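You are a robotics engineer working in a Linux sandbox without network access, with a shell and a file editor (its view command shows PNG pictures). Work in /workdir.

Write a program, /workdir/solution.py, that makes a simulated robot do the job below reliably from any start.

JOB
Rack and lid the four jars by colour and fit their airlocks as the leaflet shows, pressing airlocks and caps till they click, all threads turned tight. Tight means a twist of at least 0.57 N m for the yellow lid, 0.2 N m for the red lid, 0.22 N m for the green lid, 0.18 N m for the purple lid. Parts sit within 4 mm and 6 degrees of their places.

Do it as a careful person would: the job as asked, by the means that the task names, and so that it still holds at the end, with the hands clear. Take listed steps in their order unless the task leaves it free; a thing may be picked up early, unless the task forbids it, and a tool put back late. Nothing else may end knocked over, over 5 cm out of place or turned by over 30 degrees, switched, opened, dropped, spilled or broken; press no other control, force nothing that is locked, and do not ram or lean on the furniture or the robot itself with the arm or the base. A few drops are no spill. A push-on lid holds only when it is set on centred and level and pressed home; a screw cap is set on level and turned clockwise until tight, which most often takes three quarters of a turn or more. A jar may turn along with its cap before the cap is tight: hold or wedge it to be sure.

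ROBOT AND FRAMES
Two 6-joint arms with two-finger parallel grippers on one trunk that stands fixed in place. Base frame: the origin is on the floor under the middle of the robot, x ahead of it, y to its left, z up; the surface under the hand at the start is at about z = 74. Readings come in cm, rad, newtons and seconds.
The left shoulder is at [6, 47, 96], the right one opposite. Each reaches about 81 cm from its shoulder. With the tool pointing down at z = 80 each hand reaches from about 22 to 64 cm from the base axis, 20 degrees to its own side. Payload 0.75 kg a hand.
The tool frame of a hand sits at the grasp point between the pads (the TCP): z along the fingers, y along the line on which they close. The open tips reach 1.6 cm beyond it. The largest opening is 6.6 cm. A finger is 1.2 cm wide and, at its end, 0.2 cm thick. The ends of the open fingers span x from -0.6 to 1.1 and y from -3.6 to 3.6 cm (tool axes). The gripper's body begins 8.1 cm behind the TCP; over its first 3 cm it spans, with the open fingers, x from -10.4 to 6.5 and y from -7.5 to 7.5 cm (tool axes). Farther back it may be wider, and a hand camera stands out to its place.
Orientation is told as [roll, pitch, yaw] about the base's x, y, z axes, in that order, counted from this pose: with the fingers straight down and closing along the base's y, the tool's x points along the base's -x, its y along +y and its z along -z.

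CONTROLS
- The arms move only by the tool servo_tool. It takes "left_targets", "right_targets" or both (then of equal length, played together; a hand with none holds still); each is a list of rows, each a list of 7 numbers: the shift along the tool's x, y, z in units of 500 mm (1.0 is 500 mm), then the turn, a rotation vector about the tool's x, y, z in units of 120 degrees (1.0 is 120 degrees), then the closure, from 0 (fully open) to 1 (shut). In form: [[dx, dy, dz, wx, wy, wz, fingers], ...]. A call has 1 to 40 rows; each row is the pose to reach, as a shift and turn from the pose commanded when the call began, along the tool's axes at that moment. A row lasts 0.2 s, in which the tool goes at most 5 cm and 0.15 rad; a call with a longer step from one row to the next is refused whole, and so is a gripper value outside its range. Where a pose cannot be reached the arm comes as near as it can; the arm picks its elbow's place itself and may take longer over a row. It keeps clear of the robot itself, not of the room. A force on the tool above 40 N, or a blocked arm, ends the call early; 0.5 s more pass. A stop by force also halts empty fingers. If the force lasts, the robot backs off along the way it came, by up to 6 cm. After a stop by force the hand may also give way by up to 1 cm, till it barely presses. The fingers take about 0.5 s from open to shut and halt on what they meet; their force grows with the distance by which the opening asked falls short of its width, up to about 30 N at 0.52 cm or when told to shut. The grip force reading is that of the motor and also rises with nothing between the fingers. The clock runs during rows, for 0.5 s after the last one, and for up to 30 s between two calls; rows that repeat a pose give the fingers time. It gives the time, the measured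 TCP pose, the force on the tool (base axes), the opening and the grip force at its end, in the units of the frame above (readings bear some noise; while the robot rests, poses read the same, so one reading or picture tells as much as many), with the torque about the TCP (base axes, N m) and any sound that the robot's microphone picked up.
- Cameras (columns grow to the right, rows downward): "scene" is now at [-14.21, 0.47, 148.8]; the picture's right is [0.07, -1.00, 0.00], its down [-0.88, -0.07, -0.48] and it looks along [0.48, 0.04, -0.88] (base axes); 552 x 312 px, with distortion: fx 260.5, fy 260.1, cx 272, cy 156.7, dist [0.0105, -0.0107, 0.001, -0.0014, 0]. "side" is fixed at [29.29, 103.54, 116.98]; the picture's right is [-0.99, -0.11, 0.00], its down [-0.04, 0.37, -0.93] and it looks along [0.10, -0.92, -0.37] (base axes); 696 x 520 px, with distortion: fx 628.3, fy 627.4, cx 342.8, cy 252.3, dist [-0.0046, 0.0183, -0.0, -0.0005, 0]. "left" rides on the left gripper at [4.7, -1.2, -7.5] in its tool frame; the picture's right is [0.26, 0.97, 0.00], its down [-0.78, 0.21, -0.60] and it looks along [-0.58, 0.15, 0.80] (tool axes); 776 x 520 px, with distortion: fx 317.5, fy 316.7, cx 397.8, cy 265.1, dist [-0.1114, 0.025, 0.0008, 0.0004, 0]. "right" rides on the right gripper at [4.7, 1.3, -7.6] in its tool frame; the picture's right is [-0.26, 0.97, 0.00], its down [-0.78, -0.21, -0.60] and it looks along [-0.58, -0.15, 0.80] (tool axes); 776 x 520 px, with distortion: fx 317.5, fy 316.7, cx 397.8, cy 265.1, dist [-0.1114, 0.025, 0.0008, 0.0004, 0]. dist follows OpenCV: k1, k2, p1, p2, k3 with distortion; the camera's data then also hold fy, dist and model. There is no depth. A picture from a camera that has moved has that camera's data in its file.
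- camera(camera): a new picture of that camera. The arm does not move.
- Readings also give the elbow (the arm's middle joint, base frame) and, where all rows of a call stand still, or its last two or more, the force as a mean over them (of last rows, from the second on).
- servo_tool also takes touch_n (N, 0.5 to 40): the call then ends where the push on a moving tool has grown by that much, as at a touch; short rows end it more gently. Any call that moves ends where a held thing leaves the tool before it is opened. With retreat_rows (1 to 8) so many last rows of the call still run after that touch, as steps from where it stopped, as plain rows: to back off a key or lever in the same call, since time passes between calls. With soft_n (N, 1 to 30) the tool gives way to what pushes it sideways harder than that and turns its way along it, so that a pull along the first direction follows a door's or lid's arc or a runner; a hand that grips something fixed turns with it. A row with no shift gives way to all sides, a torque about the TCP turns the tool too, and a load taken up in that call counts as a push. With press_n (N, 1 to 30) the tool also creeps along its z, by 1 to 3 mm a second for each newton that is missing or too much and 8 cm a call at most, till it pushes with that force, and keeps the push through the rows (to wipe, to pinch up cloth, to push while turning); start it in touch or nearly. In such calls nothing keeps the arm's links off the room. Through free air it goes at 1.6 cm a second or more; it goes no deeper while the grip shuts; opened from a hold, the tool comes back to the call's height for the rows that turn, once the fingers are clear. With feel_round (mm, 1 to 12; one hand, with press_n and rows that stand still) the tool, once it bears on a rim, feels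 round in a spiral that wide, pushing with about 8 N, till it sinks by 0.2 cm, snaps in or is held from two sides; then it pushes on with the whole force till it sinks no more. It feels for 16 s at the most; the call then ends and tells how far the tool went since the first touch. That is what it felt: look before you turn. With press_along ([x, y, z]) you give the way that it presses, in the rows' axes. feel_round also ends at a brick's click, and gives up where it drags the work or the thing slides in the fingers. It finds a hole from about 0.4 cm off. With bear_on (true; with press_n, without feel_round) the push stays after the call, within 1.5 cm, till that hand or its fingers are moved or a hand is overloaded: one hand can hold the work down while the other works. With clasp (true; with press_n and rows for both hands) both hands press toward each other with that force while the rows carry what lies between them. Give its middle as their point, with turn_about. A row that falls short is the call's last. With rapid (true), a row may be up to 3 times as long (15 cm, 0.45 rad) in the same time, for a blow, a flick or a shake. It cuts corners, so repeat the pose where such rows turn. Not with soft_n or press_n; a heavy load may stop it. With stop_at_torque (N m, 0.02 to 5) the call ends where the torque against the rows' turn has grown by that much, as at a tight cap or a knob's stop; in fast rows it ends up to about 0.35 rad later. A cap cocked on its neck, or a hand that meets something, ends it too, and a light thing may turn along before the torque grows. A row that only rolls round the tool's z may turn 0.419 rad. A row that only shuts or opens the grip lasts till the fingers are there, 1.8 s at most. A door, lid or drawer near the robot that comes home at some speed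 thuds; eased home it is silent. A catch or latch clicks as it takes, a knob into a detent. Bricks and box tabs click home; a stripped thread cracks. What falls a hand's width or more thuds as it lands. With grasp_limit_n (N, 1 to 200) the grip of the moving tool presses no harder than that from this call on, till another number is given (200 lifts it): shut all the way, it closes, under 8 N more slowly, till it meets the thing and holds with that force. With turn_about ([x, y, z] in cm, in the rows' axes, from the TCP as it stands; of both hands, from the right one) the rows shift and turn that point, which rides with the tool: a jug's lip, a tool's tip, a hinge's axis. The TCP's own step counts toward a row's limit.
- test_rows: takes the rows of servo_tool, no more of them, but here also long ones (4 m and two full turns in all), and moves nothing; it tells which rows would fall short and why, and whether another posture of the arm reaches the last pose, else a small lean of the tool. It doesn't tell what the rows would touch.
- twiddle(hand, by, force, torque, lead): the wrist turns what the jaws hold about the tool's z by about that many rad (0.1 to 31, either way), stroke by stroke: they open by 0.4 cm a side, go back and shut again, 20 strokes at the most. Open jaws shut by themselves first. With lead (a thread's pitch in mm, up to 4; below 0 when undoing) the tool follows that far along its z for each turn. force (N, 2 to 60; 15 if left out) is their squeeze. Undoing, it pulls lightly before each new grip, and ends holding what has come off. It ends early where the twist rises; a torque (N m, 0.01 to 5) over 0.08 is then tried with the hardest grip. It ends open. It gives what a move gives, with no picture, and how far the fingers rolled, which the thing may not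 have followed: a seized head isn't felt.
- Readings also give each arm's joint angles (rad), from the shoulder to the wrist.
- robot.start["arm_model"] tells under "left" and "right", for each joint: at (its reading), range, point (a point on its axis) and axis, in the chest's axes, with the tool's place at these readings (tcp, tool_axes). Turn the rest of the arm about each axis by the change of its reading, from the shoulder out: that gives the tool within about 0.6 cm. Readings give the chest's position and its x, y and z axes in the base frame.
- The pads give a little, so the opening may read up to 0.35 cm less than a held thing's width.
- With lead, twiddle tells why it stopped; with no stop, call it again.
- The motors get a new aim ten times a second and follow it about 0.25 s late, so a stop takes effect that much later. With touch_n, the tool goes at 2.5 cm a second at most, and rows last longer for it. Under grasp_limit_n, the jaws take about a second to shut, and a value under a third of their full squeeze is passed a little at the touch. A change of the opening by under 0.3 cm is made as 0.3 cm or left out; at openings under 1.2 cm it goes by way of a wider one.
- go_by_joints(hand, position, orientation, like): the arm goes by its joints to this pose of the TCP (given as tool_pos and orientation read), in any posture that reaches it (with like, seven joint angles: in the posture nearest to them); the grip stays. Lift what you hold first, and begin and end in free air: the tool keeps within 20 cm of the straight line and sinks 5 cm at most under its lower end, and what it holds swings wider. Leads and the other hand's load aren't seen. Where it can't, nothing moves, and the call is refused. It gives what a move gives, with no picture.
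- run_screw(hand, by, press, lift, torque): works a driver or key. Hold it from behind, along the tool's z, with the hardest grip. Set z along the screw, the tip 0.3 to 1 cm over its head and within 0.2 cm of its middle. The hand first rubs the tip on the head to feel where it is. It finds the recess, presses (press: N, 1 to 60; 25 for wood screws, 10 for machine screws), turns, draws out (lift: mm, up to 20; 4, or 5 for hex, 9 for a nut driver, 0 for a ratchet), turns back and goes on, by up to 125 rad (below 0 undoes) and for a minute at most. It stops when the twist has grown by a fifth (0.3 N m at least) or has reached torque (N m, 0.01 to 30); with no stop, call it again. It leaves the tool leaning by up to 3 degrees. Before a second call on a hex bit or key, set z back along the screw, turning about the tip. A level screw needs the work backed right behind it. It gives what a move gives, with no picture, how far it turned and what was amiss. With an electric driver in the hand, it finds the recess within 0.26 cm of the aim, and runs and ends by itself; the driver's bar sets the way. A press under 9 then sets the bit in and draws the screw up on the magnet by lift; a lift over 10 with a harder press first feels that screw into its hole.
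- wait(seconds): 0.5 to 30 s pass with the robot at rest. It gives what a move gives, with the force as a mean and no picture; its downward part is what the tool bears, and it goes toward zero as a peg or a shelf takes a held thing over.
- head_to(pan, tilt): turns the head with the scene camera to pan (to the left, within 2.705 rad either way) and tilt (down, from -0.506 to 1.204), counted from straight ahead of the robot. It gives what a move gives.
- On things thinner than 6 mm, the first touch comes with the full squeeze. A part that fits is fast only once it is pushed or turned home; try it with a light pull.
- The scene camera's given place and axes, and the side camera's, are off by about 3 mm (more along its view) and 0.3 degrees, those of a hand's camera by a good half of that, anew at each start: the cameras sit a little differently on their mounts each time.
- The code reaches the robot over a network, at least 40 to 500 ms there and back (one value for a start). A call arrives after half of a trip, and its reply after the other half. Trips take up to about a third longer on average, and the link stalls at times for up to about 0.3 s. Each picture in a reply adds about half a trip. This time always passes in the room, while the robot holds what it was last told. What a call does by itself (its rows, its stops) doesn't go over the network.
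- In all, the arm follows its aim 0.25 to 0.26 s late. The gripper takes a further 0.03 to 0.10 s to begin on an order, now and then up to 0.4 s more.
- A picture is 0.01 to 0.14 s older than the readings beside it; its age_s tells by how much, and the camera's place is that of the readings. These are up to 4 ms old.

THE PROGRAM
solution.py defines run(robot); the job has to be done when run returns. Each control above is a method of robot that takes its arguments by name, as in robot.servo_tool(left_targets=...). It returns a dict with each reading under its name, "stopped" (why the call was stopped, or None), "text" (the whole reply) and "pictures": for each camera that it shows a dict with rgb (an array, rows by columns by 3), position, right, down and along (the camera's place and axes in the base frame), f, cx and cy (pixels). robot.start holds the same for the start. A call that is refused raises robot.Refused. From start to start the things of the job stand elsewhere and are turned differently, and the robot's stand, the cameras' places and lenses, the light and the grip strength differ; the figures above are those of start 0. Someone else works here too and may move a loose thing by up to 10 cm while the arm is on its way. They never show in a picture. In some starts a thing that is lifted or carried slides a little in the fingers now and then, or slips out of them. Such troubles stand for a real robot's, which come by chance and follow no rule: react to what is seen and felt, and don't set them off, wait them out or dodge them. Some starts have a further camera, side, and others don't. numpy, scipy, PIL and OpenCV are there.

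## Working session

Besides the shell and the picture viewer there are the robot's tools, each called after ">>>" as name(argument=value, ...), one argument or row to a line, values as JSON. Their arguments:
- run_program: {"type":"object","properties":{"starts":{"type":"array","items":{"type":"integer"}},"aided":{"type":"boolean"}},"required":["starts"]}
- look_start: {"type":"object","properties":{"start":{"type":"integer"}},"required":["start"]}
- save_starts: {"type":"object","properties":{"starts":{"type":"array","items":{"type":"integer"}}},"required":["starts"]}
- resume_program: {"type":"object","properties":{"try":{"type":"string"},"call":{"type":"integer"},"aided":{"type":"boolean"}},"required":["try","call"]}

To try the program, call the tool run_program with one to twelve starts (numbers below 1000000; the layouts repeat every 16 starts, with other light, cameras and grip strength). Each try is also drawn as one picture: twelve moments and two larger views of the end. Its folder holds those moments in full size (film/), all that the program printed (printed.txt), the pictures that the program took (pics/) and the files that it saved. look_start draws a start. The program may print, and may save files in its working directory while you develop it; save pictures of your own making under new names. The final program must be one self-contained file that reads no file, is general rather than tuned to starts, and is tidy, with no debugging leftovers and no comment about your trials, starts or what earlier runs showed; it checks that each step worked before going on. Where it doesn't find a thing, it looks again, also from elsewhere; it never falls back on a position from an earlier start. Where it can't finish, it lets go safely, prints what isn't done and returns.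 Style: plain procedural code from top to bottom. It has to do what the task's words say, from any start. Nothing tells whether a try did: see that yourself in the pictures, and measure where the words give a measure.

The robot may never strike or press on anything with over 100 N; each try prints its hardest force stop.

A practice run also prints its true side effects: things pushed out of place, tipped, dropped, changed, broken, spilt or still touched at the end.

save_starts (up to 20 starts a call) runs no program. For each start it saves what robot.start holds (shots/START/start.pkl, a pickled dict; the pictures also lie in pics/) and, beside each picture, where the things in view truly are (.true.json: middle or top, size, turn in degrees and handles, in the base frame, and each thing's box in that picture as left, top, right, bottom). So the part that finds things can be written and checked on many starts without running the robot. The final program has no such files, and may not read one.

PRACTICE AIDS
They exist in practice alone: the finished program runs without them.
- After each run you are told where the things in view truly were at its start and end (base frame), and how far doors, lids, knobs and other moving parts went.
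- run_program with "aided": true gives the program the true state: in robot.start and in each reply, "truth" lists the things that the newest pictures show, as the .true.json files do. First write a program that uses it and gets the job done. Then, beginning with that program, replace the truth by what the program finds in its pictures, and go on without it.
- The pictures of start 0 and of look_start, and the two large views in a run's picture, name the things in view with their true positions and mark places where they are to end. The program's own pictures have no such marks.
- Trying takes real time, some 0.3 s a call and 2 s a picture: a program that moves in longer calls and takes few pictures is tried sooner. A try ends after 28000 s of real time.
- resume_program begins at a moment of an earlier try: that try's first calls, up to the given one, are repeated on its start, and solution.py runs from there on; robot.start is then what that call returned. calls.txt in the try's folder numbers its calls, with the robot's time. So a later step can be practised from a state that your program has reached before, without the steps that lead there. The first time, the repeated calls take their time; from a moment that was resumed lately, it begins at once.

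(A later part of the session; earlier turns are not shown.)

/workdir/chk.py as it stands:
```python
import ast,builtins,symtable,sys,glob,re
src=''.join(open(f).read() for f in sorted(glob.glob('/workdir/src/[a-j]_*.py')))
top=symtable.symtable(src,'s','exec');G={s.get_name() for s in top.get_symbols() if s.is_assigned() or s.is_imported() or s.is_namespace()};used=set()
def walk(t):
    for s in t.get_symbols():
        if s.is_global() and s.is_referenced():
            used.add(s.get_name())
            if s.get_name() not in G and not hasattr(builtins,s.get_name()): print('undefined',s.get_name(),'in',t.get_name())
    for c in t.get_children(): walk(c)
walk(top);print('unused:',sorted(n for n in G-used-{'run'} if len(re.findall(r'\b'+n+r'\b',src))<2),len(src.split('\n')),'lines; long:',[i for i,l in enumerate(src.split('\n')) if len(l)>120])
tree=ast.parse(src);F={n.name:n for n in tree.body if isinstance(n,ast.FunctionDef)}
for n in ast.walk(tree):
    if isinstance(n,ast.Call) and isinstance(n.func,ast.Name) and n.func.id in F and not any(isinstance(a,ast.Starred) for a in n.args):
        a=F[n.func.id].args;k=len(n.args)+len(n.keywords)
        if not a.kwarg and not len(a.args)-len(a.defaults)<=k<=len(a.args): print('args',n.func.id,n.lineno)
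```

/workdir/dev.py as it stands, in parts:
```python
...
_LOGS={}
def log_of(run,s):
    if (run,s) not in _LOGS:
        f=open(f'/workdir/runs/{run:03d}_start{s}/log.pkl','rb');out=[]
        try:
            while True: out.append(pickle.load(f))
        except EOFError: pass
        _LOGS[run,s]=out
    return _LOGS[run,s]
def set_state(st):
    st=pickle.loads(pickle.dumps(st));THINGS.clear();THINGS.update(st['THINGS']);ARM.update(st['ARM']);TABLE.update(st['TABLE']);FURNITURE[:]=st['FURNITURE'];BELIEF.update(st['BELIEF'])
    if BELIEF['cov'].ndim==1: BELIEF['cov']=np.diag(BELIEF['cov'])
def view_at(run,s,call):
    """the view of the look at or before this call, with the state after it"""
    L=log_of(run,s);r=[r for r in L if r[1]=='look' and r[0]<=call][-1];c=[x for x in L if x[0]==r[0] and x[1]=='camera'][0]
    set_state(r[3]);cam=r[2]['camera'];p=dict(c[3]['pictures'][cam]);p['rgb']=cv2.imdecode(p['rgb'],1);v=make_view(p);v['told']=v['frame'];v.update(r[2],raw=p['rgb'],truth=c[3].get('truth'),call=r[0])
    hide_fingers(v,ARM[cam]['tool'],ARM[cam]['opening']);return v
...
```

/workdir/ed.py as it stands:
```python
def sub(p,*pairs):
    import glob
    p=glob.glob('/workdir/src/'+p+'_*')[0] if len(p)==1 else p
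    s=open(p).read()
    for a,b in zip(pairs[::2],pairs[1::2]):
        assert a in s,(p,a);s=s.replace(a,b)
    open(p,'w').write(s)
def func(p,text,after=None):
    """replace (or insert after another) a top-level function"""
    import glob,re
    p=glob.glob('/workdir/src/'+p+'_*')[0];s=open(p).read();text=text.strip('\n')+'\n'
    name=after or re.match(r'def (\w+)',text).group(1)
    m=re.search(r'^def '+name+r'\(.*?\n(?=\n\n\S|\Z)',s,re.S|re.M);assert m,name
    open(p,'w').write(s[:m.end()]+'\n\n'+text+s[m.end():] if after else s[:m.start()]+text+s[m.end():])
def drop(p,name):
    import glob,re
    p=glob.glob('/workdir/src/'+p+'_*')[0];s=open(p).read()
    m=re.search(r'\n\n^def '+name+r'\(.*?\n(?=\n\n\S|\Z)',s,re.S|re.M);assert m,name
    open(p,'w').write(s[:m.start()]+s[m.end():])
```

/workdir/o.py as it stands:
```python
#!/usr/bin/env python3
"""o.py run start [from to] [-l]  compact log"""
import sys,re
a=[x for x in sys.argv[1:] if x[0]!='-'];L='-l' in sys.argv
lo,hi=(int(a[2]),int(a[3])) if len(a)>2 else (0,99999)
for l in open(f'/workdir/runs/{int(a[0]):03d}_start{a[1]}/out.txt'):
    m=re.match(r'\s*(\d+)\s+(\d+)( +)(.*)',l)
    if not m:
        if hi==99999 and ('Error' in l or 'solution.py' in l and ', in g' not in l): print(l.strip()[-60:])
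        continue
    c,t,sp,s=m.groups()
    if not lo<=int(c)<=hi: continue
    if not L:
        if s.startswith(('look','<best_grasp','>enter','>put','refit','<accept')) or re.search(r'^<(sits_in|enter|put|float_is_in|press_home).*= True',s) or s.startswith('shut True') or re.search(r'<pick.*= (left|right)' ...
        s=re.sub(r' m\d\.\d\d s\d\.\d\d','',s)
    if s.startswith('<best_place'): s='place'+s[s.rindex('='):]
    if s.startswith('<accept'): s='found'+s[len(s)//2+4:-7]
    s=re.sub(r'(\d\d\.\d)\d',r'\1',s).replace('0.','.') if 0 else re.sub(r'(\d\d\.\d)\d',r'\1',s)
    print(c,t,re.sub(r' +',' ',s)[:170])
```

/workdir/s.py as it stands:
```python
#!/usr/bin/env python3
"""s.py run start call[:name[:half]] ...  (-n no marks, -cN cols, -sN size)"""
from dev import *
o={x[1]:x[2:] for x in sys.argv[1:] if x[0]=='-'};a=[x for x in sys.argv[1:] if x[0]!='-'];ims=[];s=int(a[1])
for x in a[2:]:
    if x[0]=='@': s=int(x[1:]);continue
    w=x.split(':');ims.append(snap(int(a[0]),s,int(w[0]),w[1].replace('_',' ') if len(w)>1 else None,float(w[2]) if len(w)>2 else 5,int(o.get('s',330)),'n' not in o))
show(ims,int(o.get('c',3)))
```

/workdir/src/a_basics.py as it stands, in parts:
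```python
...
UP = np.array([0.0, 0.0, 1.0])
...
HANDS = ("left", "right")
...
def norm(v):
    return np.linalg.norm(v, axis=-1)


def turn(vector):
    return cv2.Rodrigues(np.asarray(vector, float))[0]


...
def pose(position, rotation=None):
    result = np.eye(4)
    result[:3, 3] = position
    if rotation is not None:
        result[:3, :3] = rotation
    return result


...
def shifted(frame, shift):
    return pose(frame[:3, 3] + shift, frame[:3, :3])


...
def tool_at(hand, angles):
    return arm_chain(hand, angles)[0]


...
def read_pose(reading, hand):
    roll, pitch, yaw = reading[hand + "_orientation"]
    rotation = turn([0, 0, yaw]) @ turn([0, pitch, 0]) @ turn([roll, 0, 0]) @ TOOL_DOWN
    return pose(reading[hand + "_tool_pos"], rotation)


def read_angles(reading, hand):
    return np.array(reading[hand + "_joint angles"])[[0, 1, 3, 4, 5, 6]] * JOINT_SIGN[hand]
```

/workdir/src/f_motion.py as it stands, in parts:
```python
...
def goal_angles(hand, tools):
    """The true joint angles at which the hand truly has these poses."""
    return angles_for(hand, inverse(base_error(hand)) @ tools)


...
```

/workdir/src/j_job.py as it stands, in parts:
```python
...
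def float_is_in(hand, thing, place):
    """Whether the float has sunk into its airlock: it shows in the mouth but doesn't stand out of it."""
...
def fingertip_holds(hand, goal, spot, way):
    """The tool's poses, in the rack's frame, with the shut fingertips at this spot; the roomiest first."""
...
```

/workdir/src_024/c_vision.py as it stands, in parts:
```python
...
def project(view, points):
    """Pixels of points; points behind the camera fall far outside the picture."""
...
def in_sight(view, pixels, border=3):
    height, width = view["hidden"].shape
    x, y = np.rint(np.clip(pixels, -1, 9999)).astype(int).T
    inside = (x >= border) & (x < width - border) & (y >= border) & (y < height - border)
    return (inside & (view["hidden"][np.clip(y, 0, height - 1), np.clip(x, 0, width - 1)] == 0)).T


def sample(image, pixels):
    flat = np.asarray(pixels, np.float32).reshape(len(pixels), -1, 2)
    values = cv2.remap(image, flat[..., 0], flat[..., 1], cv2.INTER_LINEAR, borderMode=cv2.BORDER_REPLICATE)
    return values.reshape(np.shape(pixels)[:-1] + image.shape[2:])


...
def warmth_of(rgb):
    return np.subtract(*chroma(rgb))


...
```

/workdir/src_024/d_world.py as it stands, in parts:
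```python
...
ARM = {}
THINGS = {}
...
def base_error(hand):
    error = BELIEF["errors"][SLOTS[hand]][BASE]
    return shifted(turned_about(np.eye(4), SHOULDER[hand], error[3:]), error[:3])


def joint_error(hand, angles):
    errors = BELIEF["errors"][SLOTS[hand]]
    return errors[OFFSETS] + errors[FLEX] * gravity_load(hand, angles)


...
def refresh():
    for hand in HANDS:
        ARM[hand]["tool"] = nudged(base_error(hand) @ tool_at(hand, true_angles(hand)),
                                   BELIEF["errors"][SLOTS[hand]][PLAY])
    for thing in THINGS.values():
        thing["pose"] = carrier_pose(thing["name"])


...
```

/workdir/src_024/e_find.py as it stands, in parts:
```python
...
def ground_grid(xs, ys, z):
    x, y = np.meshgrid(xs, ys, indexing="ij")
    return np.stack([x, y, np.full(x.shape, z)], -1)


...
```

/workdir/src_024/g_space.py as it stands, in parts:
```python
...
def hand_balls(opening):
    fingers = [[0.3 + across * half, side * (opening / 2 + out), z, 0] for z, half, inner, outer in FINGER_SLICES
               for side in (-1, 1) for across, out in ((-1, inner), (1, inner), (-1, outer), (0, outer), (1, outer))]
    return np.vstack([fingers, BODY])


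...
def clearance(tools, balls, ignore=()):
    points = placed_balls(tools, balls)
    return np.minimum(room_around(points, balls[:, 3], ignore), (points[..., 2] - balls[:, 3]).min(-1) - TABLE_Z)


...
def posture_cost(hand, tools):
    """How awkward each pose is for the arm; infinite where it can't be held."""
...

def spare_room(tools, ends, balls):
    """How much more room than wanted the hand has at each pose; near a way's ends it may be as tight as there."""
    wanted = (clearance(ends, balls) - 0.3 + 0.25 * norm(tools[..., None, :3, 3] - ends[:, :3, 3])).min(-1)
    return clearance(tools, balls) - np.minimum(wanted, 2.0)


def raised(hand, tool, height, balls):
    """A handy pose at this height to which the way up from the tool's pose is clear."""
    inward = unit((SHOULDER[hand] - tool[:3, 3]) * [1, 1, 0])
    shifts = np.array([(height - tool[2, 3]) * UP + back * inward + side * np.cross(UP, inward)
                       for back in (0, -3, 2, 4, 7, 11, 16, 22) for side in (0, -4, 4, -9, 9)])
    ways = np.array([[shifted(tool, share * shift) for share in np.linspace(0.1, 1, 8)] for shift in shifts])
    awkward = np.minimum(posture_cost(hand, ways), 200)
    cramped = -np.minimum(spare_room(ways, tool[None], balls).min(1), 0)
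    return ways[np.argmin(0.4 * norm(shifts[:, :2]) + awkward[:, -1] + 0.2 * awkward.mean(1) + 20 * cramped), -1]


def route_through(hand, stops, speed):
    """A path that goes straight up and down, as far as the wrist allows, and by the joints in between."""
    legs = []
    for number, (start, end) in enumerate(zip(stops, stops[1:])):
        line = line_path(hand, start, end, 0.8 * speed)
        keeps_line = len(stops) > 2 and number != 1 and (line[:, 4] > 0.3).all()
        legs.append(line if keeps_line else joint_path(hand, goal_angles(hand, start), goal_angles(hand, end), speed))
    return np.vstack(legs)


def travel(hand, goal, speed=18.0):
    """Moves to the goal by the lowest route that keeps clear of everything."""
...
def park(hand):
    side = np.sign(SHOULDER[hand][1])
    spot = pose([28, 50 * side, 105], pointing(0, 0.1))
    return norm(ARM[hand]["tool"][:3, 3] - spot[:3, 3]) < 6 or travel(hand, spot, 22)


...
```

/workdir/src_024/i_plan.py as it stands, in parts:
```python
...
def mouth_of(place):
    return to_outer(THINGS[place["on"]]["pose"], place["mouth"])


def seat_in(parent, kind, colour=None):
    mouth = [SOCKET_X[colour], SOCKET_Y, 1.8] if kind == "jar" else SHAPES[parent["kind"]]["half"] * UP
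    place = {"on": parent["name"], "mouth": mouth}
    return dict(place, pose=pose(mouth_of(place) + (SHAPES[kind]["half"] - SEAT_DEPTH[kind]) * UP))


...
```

```bash
cd /workdir && ./an.py 24 | sed -E 's/[0-9]+:tw[0-9]+ [0-9.-]+; //g; s/[0-9]+:via [a-z0-9]+; //g; s/[0-9]+:enter [a-z0-9]+ 1[0-9]c; //g' | cut -c1-900
```

```text
== 412: 442:!!!! stopped in row 7 (right hand): the he; 442:follow ; 442:lose purplejar; 779:enter cap3 26c; 866:follow ; 866:travel ; 1529s END [None, None, None, None]
== 413: 588:lose airlock4; 1706s END [None, None, None, None]
== 414: 882:follow ; 882:travel ; 1696s END [None, None, None, None]
== 415: 62:enter purplejar 40c; 855:enter cap3 63c FAIL; 1018:follow ; 1018:travel ; 1019:follow ; 1019:travel ; 1020:follow ; 1020:travel ; 1021:follow ; 1021:travel ; 1022:follow ; 1022:travel ; 1023:follow ; 1023:travel ; 1024:follow ; 1024:travel ; 1792s END [None, None, None, None]
== 416: 47:lose purplejar; 47:reach_round purplejar; 50:nopick; 540:enter airlock3 20c; 907:follow ; 907:travel ; 941:follow ; 941:travel ; 1810s END [None, None, None, None]
== 418: 14:lose float3; 557:lose airlock2; 557:lose cap2; 561:lose airlock3; 608:search 43s True; 869:follow ; 869:travel ; 1516s END [None, None, None, None]
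== 419: 154:reach_round purplelid; 157:nopick; 728:enter cap4 63c FAIL; 1642s END [None, None, None, None]
== 421: 53:lose purplejar; 53:reach_round purplejar; 56:nopick; 102:enter redjar 38c; 569:enter airlock3 21c; 607:enter airlock2 29c; 900:follow ; 905:travel ; 1695s END [None, None, None, None]
== 422: 116:lose yellowjar; 116:reach_round yellowjar; 119:nopick; 851:follow ; 851:travel ; 861:follow ; 2003s END [None, None, None, None]
== 424: 25:lose redjar; 108:!!!! stopped in row 6 (left hand): the hel; 108:follow ; 108:lose yellowjar; 109:nopick; 932:follow ; 932:travel ; 946:follow ; 946:travel ; 1727s END [None, None, None, None]
== 425: 86:enter greenjar 20c; 446:sits_in purplelid; 446:lose purplejar; 446:run_down purplelid; 887:follow ; 887:travel ; 888:follow ; 888:travel ; 889:follow ; 889:travel ; 1833s END [None, None, None, None]
== 426: 173:lose greenlid; 173:reach_round greenlid; 176:nopick; 518:lose float4; 630:lose float3; 656:lose float1; 656:float_is_in float1; 757:search 214s False; 794:float_is_in float3; 894:search 215s False; 916:float_is_in float3; 926:enter float3 38c; 967:float_is_in float3; 1464:follow ; 1493:lose float3; 2432s END ['float', 'float', 'float', 'float']
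```

```bash
cd /workdir && export OMP_NUM_THREADS=1; grep -n "float_is_in\|lose float\|accept_sighting float" runs/024_start426/out.txt | sed -n '5,16p' | cut -c1-200; echo; grep -n "float_is_in\|lose float\|accept_sighting float" runs/024_start415/out.txt | tail -12 | cut -c1-200; python3 - <<'E'
import sys
sys.argv=['x']
exec(open("dev.py").read())
L=log_of(24,415)
for r in [r for r in L if r[1]=='camera'][-14:]: print(r[0],[(x['centre']) for x in r[3].get('truth',[]) if 'float' in x['name']])
E
```

```text
546: 794 1380    <float_is_in right float 3(32.34,20.75,93.36) t17 m0.00 s0.00 err(-0.02,-0.22,-0.28) T9 @airlock 4(32.32,20.56,93.68) t0 = False
609: 916 1624    <float_is_in left float 3(32.13,20.86,93.37) t6 m0.00 s0.00 err(0.14,-0.08,-0.27) T10 @airlock 4(32.29,20.55,93.67) t0 = False
645: 967 1693    <float_is_in left float 3(32.60,20.53,93.59) t12 m0.00 s0.00 err(-0.06,-0.00,-0.06) T12 @airlock 4(32.25,20.59,93.68) t0 = False
666: 989 1721    <float_is_in left float 3(32.43,20.34,93.62) t12 m0.00 s0.00 err(-0.10,0.03,-0.02) T13 @airlock 4(32.30,20.59,93.69) t0 = False
687:1013 1752    <float_is_in left float 3(32.32,20.25,93.58) t11 m0.00 s0.00 err(-0.01,0.04,-0.06) T12 @airlock 4(32.28,20.57,93.70) t0 = False
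708:1035 1779    <float_is_in left float 3(32.47,20.37,93.60) t12 m0.00 s0.00 err(-0.05,0.05,-0.05) T13 @airlock 4(32.28,20.56,93.70) t0 = False
729:1058 1808    <float_is_in left float 3(32.56,20.45,93.59) t8 m0.00 s0.00 err(0.03,0.04,-0.05) T12 @airlock 4(32.27,20.59,93.70) t0 = False
750:1079 1834    <float_is_in left float 3(32.31,20.28,93.58) t12 m0.00 s0.00 err(-0.01,0.05,-0.07) T13 @airlock 4(32.27,20.57,93.71) t0 = False
771:1101 1861    <float_is_in left float 3(32.49,20.45,93.61) t12 m0.00 s0.00 err(-0.02,0.02,-0.04) T13 @airlock 4(32.26,20.59,93.70) t0 = False
792:1123 1889    <float_is_in left float 3(32.32,20.26,93.59) t12 m0.00 s0.00 err(0.00,0.05,-0.06) T13 @airlock 4(32.26,20.59,93.71) t0 = False
813:1145 1916    <float_is_in left float 3(32.18,20.26,93.54) t11 m0.00 s0.00 err(0.07,0.03,-0.11) T11 @airlock 4(32.25,20.57,93.71) t0 = False
834:1168 1946    <float_is_in left float 3(32.57,20.54,93.57) t11 m0.00 s0.00 err(-0.04,0.01,-0.08) T12 @airlock 4(32.25,20.59,93.71) t0 = False

490: 697 1169    <float_is_in left float 1(32.79,21.94,90.16) t0 m0.00 s0.00 err(-0.27,0.21,-0.07) T0 @airlock 1(32.85,21.81,93.73) t0 = True
511: 723 1210    <float_is_in right float 2(32.86,13.04,90.15) t0 m0.00 s0.00 err(0.06,0.22,-0.09) T0 @airlock 3(32.84,13.03,93.70) t0 = True
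531: 748 1246    <float_is_in right float 4(32.89,3.93,90.17) t0 m0.00 s0.00 err(-0.11,0.04,-0.07) T0 @airlock 2(32.89,3.96,93.72) t0 = True
565: 793 1318    <float_is_in right float 3(33.19,-4.92,90.20) t0 m0.00 s0.00 err(-0.07,0.21,-0.04) T0 @airlock 4(33.15,-4.81,93.77) t0 = True
1003 [[32.5, 22.2, 90.2], [32.6, -4.6, 90.2], [32.3, 13.3, 90.2], [32.6, 4.3, 90.2]]
1005 [[32.5, 22.2, 90.2], [32.6, -4.6, 90.2], [32.3, 13.3, 90.2], [32.6, 4.3, 90.2]]
1009 [[32.5, 22.2, 90.2], [32.6, -4.6, 90.2], [32.3, 13.3, 90.2], [32.6, 4.3, 90.2]]
1015 [[32.5, 22.2, 90.2], [32.5, -4.7, 90.2], [32.3, 13.3, 90.2], [32.6, 4.3, 90.2]]
1028 [[32.5, 22.2, 90.2], [32.5, -4.7, 90.2], [32.3, 13.3, 90.2], [32.6, 4.3, 90.2]]
1032 [[32.5, 22.2, 90.2], [32.5, -4.7, 90.2], [32.3, 13.3, 90.2], [32.6, 4.3, 90.2]]
1036 [[35.9, 22.2, 90.2], [35.9, -4.7, 90.2], [35.7, 13.2, 90.2], [35.9, 4.3, 90.2]]
1037 [[35.9, 22.2, 90.2], [35.9, -4.7, 90.2], [35.7, 13.2, 90.2], [35.9, 4.3, 90.2]]
1044 [[35.9, 22.2, 90.2], [35.9, -4.7, 90.2], [35.7, 13.2, 90.2], [35.9, 4.3, 90.2]]
1047 [[35.9, 22.2, 90.2], [35.9, -4.7, 90.2], [35.7, 13.2, 90.2], [35.9, 4.3, 90.2]]
1051 [[35.9, 22.2, 90.2], [35.9, -4.7, 90.2], [35.7, 13.2, 90.2], [35.9, 4.3, 90.2]]
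1056 [[48.9, 20.4, 90.2], [42.8, -5.8, 90.2], [46.8, 11.7, 90.2], [45.0, 2.9, 90.2]]
1057 [[48.9, 20.4, 90.2], [42.8, -5.8, 90.2], [46.8, 11.7, 90.2], [45.0, 2.9, 90.2]]
1063 [[48.9, 20.4, 90.2], [42.8, -5.8, 90.2], [46.8, 11.7, 90.2], [45.0, 2.9, 90.2]]
```

```bash
cd /workdir && export OMP_NUM_THREADS=1; cat > t69.py <<'E'
exec(open("dev.py").read())
run=int(sys.argv[1])
for d in sorted(glob.glob(f'runs/{run:03d}_start*')):
    s=int(d.split('start')[1]);L=log_of(run,s);n=0
    for r in L:
        if r[1]=='servo_tool':
            for h in HANDS:
                m=[l for l in r[3]['text'].split('\n') if l.startswith(h+' hand out of reach')]
                if m and n<3: n+=1;print(s,r[0],h[0],len(r[2][h+'_targets']),read_pose(r[3],h)[:3,3].round(1),read_angles(r[3],h),m[0].split('(')[1][:80])
    _LOGS.clear()
E
python3 t69.py 24; grep -n "JOINT_LOW =\|JOINT_HIGH =" src/*.py; ./o.py 24 426 636 660 -l | cut -c1-170; ./s.py 24 426 "650:airlock_4:6" "653:airlock_4:6" "656:airlock_4:6" -c3 -n
```

```text
412 866 r 16 [ 22.6 -15.4  87.4] [ 0.89  0.03  2.32  0.76  0.55 -3.06] row 12: joint 6 at its end 
414 882 r 16 [ 21.9 -17.9  87.9] [ 0.85 -0.04  2.38  0.7   0.59 -3.06] row 12: joint 6 at its end 
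415 1018 l 24 [21.4 24.8 92.7] [-0.54 -0.25  2.44 -0.72  0.99  3.07] row 19: joint 6 at its end 
415 1019 l 20 [21.3 25.6 92.4] [-0.53 -0.25  2.44 -0.7   1.    3.06] row 1: joint 6 at its end 
415 1020 l 19 [21.2 26.3 92.6] [-0.5  -0.28  2.46 -0.69  1.01  3.06] row 1: joint 6 at its end 
416 907 l 22 [18.8 27.6 93.2] [-0.57 -0.41  2.51 -0.58  1.02  3.06] row 16: joint 6 at its end 
416 941 l 20 [29.2 27.7 87.7] [-0.38 -0.04  2.38 -0.72  0.79 -3.06] row 3: joint 6 at its end 
418 869 l 21 [21.9 23.  91.2] [-0.64 -0.19  2.41 -0.7   0.87  3.05] row 16: joint 6 at its end 
421 900 l 7 [24.8 35.2 81.2] [-0.1   0.08  2.61 -0.84  0.73 -2.39] row 2: the arm would meet the robot's body; short by 1.1 cm and 0.0 rad)
421 905 l 20 [20.2 31.4 96.6] [-0.3  -0.53  2.49 -0.6   1.23 -3.06] row 5: joint 6 at its end 
422 851 l 22 [19.6 15.8 91.2] [-0.91 -0.08  2.28 -0.65  0.76  3.07] row 17: joint 6 at its end 
422 858 r 16 [ 20.8 -17.5  89.1] [ 0.87 -0.07  2.35  0.68  0.67 -3.06] row 11: joint 6 at its end 
422 860 r 15 [ 20.7 -17.6  88.3] [ 0.87 -0.05  2.36  0.68  0.65 -3.06] row 3: joint 6 at its end 
424 932 l 22 [21.  27.5 99.1] [-0.44 -0.47  2.37 -0.65  1.21  3.07] row 14: joint 6 at its end 
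424 946 l 17 [28.5 29.7 99.7] [-0.23 -0.21  2.15 -0.64  1.35 -3.05] row 6: joint 6 at its end 
425 887 l 20 [20.6 24.9 90.6] [-0.63 -0.21  2.44 -0.62  0.93  3.06] row 15: joint 6 at its end 
425 888 l 24 [20.4 25.6 90.2] [-0.61 -0.21  2.45 -0.6   0.93  3.05] row 1: joint 6 at its end 
425 889 l 23 [20.2 26.3 90.3] [-0.6  -0.24  2.47 -0.59  0.94  3.05] row 1: joint 6 at its end 
426 1458 l 21 [21.6 23.  92.8] [-0.66 -0.21  2.37 -0.62  0.95  3.06] row 15: joint 6 at its end 
426 1464 l 18 [21.6 23.  91.9] [-0.66 -0.2   2.38 -0.62  0.92  3.06] row 3: joint 6 at its end 
src/a_basics.py:103:JOINT_LOW = np.array([-3.054, -1.815, 0.035, -3.054, -1.833, -3.054])
src/a_basics.py:104:JOINT_HIGH = np.array([3.054, 1.222, 3.107, 3.054, 2.199, 3.054])
636 1086 look r float 1(39.8,-17.5,80.7) t1 m0.95 s0.57 err(-0.11,-0.09,0.07) T0 rack m0.78 in(0.96,0.05,1.49)
636 1086 <pick float 1(39.8,-17.5,80.7) t1 m0.95 s0.57 err(-0.11,-0.09,0.07) T0 = right
636 1086 place= 9.24 @airlock 4(32.3,20.5,93.6) t0 (32.1,19.9,95.3)
636 1086 >put right float 1(39.8,-17.5,80.7) t1 m0.95 s0.57 err(-0.11,-0.09,0.07) T0 @airlock 4(32.3,20.5,93.6) t0 (32.1,19.9,95.3) True
639 1093 look r float 1(32.2,20.7,97.6) t0 m0.96 s0.54 err(0.07,-0.02,-0.09) T1 rack m0.00 in(0.96,0.05,1.47)
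639 1093 >enter right float 1(32.2,20.7,97.6) t0 m0.96 s0.54 err(0.07,-0.02,-0.09) T1 @airlock 4(32.3,20.5,93.6) t0
641 1094 look r float 1(32.2,20.6,96.5) t0 m0.99 s0.56 err(0.08,-0.08,-0.12) T1 rack m0.00 in(0.97,0.06,1.42)
643 1096 look r float 1(32.2,20.6,95.7) t0 m0.99 s0.54 err(0.03,-0.12,-0.02) T1 rack m0.00 in(0.97,0.06,1.41)
649 1104 look r float 1(32.3,20.5,93.9) t0 m1.00 s0.14 err(0.04,-0.10,-0.09) T0 rack m0.00 in(0.97,0.06,1.41)
649 1104 <enter = True
652 1107 look r float 1(32.3,20.5,90.1) t0 m0.00 s0.00 err(-0.04,-0.06,-0.09) T0 rack m0.00
654 1109 look r float 1(32.3,20.5,90.1) t0 m0.00 s0.00 err(-0.00,-0.08,-0.08) T0 rack m0.00
656 1111 look r float 1(32.3,20.5,90.1) t0 m0.00 s0.00 err(0.00,-0.08,-0.08) T0 rack m0.00
656 1111 <lose float 1(32.3,20.5,90.1) t0 m0.00 s0.00 err(0.00,-0.08,-0.08) T0 = None
656 1111 <float_is_in right float 1(32.3,20.5,90.1) t0 m0.00 s0.00 err(0.00,-0.08,-0.08) T0 @airlock 4(32.3,20.5,93.6) t0 = False
656 1111 >fit_one float
656 1111 >search 
```

View /workdir/v/a.png

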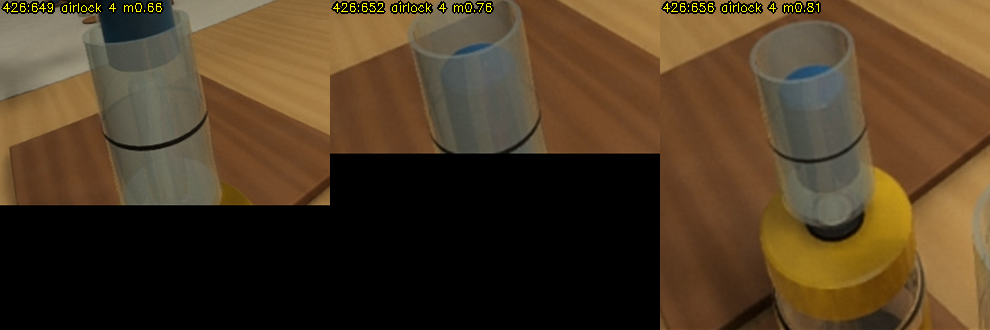

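```bash
cd /workdir && export OMP_NUM_THREADS=1; PYTHONPATH=/workdir python3 - <<'E'
from ed import *
func('g','''
def within_roll(hand, tools, start):
    """The poses, rolled back about the tool's z where the wrist would run into its end on the way from the start."""
    first = goal_angles(hand, start)[5]
    rolls = first + (goal_angles(hand, tools)[..., 5] - first + np.pi) % (2 * np.pi) - np.pi
    back = np.nan_to_num(np.clip(rolls, -2.8, 2.8) - rolls)
    return tools @ np.reshape([pose(0, turn(angle * UP)) for angle in back.ravel()], tools.shape)
''',after='spare_room')
sub('g','''    awkward = np.minimum(posture_cost(hand, ways), 200)
''','''    ways = within_roll(hand, ways, tool)
    awkward = np.minimum(posture_cost(hand, ways), 200)
''','''(line[:, 4] > 0.3).all()''','''((line[:, 4] > 0.3) & (abs(line[:, 5]) < 3)).all()''')
E
cat > t70.py <<'E'
exec(open("dev.py").read())
def follow(paths,rest=1,push=0):
    for h,p in paths.items():
        LOG.append('j6 %.2f j3 %.2f jump %.1f clr %.1f'%(abs(p[:,5]).max(),p[:,2].max(),abs(np.diff(p,axis=0)).max(),clearance(np.array([base_error(h)@tool_at(h,a) for a in p]),hand_balls(.7),("rack",)).min()))
        ARM[h]['angles']=p[-1]-joint_error(h,p[-1]);refresh()
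    return True
for s,first,st in pickle.load(open('/tmp/slides.pkl','rb'))[10:]:
    set_state(st);rack=THINGS['rack']['pose'];LOG=[]
    for h in HANDS: park(h);ARM[h]['opening']=.7
    LOG=[]
    for hand,spot in {"left": [-16.8, -5.5, 0.8], "right": [16.8, -5.5, 0.8]}.items():
        H=fingertip_holds(hand,shifted(rack,[4,0,0]),spot,1)
        ok=travel(hand,rack@pose([0,-1,4])@H[0]) and park(hand)
        if not ok: LOG.append('FAIL')
    print(s,' | '.join(LOG))
E
cat > t71.py <<'E'
exec(open("dev.py").read())
import re
def feat(v,place):
    pts=mouth_of(place)+np.vstack([ground_grid(np.linspace(-1,1,11),np.linspace(-1,1,11),-1.75).reshape(-1,3)]);pts=pts[norm((pts-mouth_of(place))[:,:2])<1.05]
    px=project(v,pts);w=np.sort(warmth_of(sample(v['rgb'],px)));return w[3],in_sight(v,px).mean()
P,N=[],[]
for run in (20,23,24):
  for d in sorted(glob.glob(f'runs/{run:03d}_start*')):
    s=int(d.split('start')[1]);L=log_of(run,s);txt=open(d+'/out.txt').read().split('\n');last=0
    for l in txt:
        m=re.match(r'\s*(\d+).*<enter = True',l)
        if m: last=int(m[1])
        m=re.match(r'\s*(\d+).*<float_is_in.*,(\d+\.\d+)\) t.*@(airlock \d)',l)
        if m and ',90.' in l:
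            for c in [r[0] for r in L if r[1]=='look' and last<r[0]<=int(m[1])]:
                v=view_at(run,s,c);P.append(feat(v,seat_in(THINGS[m[3]],'float'))+(s,c))
        m=re.match(r'\s*(\d+).*<sits_in (airlock \d).*= True',l)
        if m: v=view_at(run,s,int(m[1]));N.append(feat(v,seat_in(THINGS[m[2]],'float'))+(s,int(m[1])))
    _LOGS.clear()
P=np.array(P);N=np.array(N);print(len(P),np.percentile(P[:,0],[0,25,50,75,90,95,100]));print(P[np.argsort(-P[:,0])[:8]]);print(P[P[:,2]==426]);print(len(N),np.percentile(N[:,0],[0,2,5,25,50]));print(N[np.argsort(N[:,0])[:4]])
E
(python3 t70.py > /tmp/a.txt 2>&1 & python3 t71.py >/tmp/b.txt 2>&1; wait); cat /tmp/a.txt /tmp/b.txt
```

```text
Still running in the background as job /tmp/bash_jobs.1000/1b5459d31259 (pid 10660).
```

```bash
cd /workdir; cat /tmp/a.txt | tail -50; echo ------; tail -60 /tmp/b.txt; ls /tmp/bash_jobs.1000/1b5459d31259; cat /tmp/bash_jobs.1000/1b5459d31259/rc; ps aux | grep python | head
```

```text
334 j6 1.51 j3 2.25 jump 0.1 clr 2.1 | j6 1.49 j3 2.25 jump 0.1 clr 2.2 | j6 2.74 j3 2.42 jump 0.1 clr 2.2 | j6 2.71 j3 2.42 jump 0.1 clr 2.2
335 j6 0.54 j3 2.39 jump 0.1 clr 1.5 | j6 0.43 j3 2.36 jump 0.1 clr 2.3 | j6 0.41 j3 2.08 jump 0.1 clr 1.8 | j6 0.42 j3 2.08 jump 0.1 clr 2.3
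400 j6 2.83 j3 2.57 jump 0.2 clr 1.8 | j6 2.85 j3 2.56 jump 0.2 clr 1.8 | j6 2.19 j3 2.10 jump 0.1 clr 1.6 | j6 2.17 j3 2.10 jump 0.1 clr 2.3
401 j6 2.82 j3 2.38 jump 0.1 clr 2.1 | j6 2.79 j3 2.38 jump 0.1 clr 2.1 | j6 2.86 j3 2.29 jump 0.1 clr 2.0 | j6 2.86 j3 2.28 jump 0.1 clr 2.0
402 j6 2.85 j3 2.48 jump 0.1 clr 2.1 | j6 2.85 j3 2.47 jump 0.1 clr 2.1 | j6 0.70 j3 2.01 jump 0.1 clr 1.0 | j6 0.47 j3 2.11 jump 0.1 clr 1.7
403 j6 0.34 j3 2.24 jump 0.1 clr 1.8 | j6 0.23 j3 2.22 jump 0.1 clr 2.4 | j6 0.28 j3 2.18 jump 0.1 clr 1.5 | j6 0.20 j3 2.15 jump 0.1 clr 2.2
404 j6 2.78 j3 2.38 jump 0.1 clr 2.4 | j6 2.75 j3 2.38 jump 0.1 clr 2.4 | j6 2.83 j3 2.35 jump 0.1 clr 2.3 | j6 2.80 j3 2.35 jump 0.1 clr 2.3
405 j6 2.80 j3 2.65 jump 0.1 clr 1.8 | j6 2.80 j3 2.63 jump 0.1 clr 1.8 | j6 2.63 j3 2.02 jump 0.1 clr 1.4 | j6 2.54 j3 2.11 jump 0.1 clr 2.1
406 j6 1.52 j3 2.22 jump 0.1 clr 2.0 | j6 1.50 j3 2.22 jump 0.1 clr 2.1 | j6 2.75 j3 2.39 jump 0.1 clr 2.3 | j6 2.71 j3 2.39 jump 0.1 clr 2.2
407 j6 2.77 j3 2.38 jump 0.1 clr 2.1 | j6 2.74 j3 2.38 jump 0.1 clr 2.1 | j6 0.31 j3 2.18 jump 0.1 clr 1.6 | j6 0.27 j3 2.17 jump 0.1 clr 2.2
408 j6 2.83 j3 2.58 jump 0.1 clr 2.0 | j6 2.84 j3 2.56 jump 0.2 clr 1.9 | j6 1.76 j3 2.08 jump 0.1 clr 2.1 | j6 1.73 j3 2.08 jump 0.1 clr 2.3
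409 j6 2.87 j3 2.45 jump 0.2 clr 1.8 | j6 2.87 j3 2.45 jump 0.2 clr 2.1 | j6 0.35 j3 2.08 jump 0.1 clr 1.5 | j6 0.35 j3 2.08 jump 0.1 clr 2.2
410 j6 2.91 j3 2.50 jump 0.1 clr 1.9 | j6 2.90 j3 2.49 jump 0.1 clr 2.0 | j6 0.71 j3 2.04 jump 0.2 clr 1.7 | j6 0.41 j3 2.11 jump 0.1 clr 2.4
411 j6 2.86 j3 2.48 jump 0.2 clr 1.9 | j6 2.86 j3 2.48 jump 0.2 clr 2.1 | j6 0.40 j3 2.12 jump 0.1 clr 1.7 | j6 0.42 j3 2.12 jump 0.1 clr 2.2
------
pid
stderr
stdout
waiter
agent    10691  0.0  0.0   4320  2644 ?        S    20:18   0:00 grep pythoncat: /tmp/bash_jobs.1000/1b5459d31259/rc: No such file or directory
```

```bash
cd /workdir; wc -l src/*.py; cat t71.py; cat fin.sh; cat exp.sh
```

```text
   152 src/a_basics.py
   110 src/b_shapes.py
   258 src/c_vision.py
   235 src/d_world.py
   407 src/e_find.py
   136 src/f_motion.py
   157 src/g_space.py
   191 src/h_look.py
   173 src/i_plan.py
   628 src/j_job.py
    37 src/k.py
    80 src/x_dev.py
  2564 total
exec(open("dev.py").read())
import re
def feat(v,place):
    pts=mouth_of(place)+np.vstack([ground_grid(np.linspace(-1,1,11),np.linspace(-1,1,11),-1.75).reshape(-1,3)]);pts=pts[norm((pts-mouth_of(place))[:,:2])<1.05]
    px=project(v,pts);w=np.sort(warmth_of(sample(v['rgb'],px)));return w[3],in_sight(v,px).mean()
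P,N=[],[]
for run in (20,23,24):
  for d in sorted(glob.glob(f'runs/{run:03d}_start*')):
    s=int(d.split('start')[1]);L=log_of(run,s);txt=open(d+'/out.txt').read().split('\n');last=0
    for l in txt:
        m=re.match(r'\s*(\d+).*<enter = True',l)
        if m: last=int(m[1])
        m=re.match(r'\s*(\d+).*<float_is_in.*,(\d+\.\d+)\) t.*@(airlock \d)',l)
        if m and ',90.' in l:
            for c in [r[0] for r in L if r[1]=='look' and last<r[0]<=int(m[1])]:
                v=view_at(run,s,c);P.append(feat(v,seat_in(THINGS[m[3]],'float'))+(s,c))
        m=re.match(r'\s*(\d+).*<sits_in (airlock \d).*= True',l)
        if m: v=view_at(run,s,int(m[1]));N.append(feat(v,seat_in(THINGS[m[2]],'float'))+(s,int(m[1])))
    _LOGS.clear()
P=np.array(P);N=np.array(N);print(len(P),np.percentile(P[:,0],[0,25,50,75,90,95,100]));print(P[np.argsort(-P[:,0])[:8]]);print(P[P[:,2]==426]);print(len(N),np.percentile(N[:,0],[0,2,5,25,50]));print(N[np.argsort(N[:,0])[:4]])
#!/bin/bash
cat /workdir/src/[a-j]_*.py > /workdir/solution.py
python3 /workdir/chk.py
#!/bin/bash
cat /workdir/src/[a-j]_*.py /workdir/src/x_dev.py $1 > /workdir/solution.py
python3 /workdir/chk.py
```

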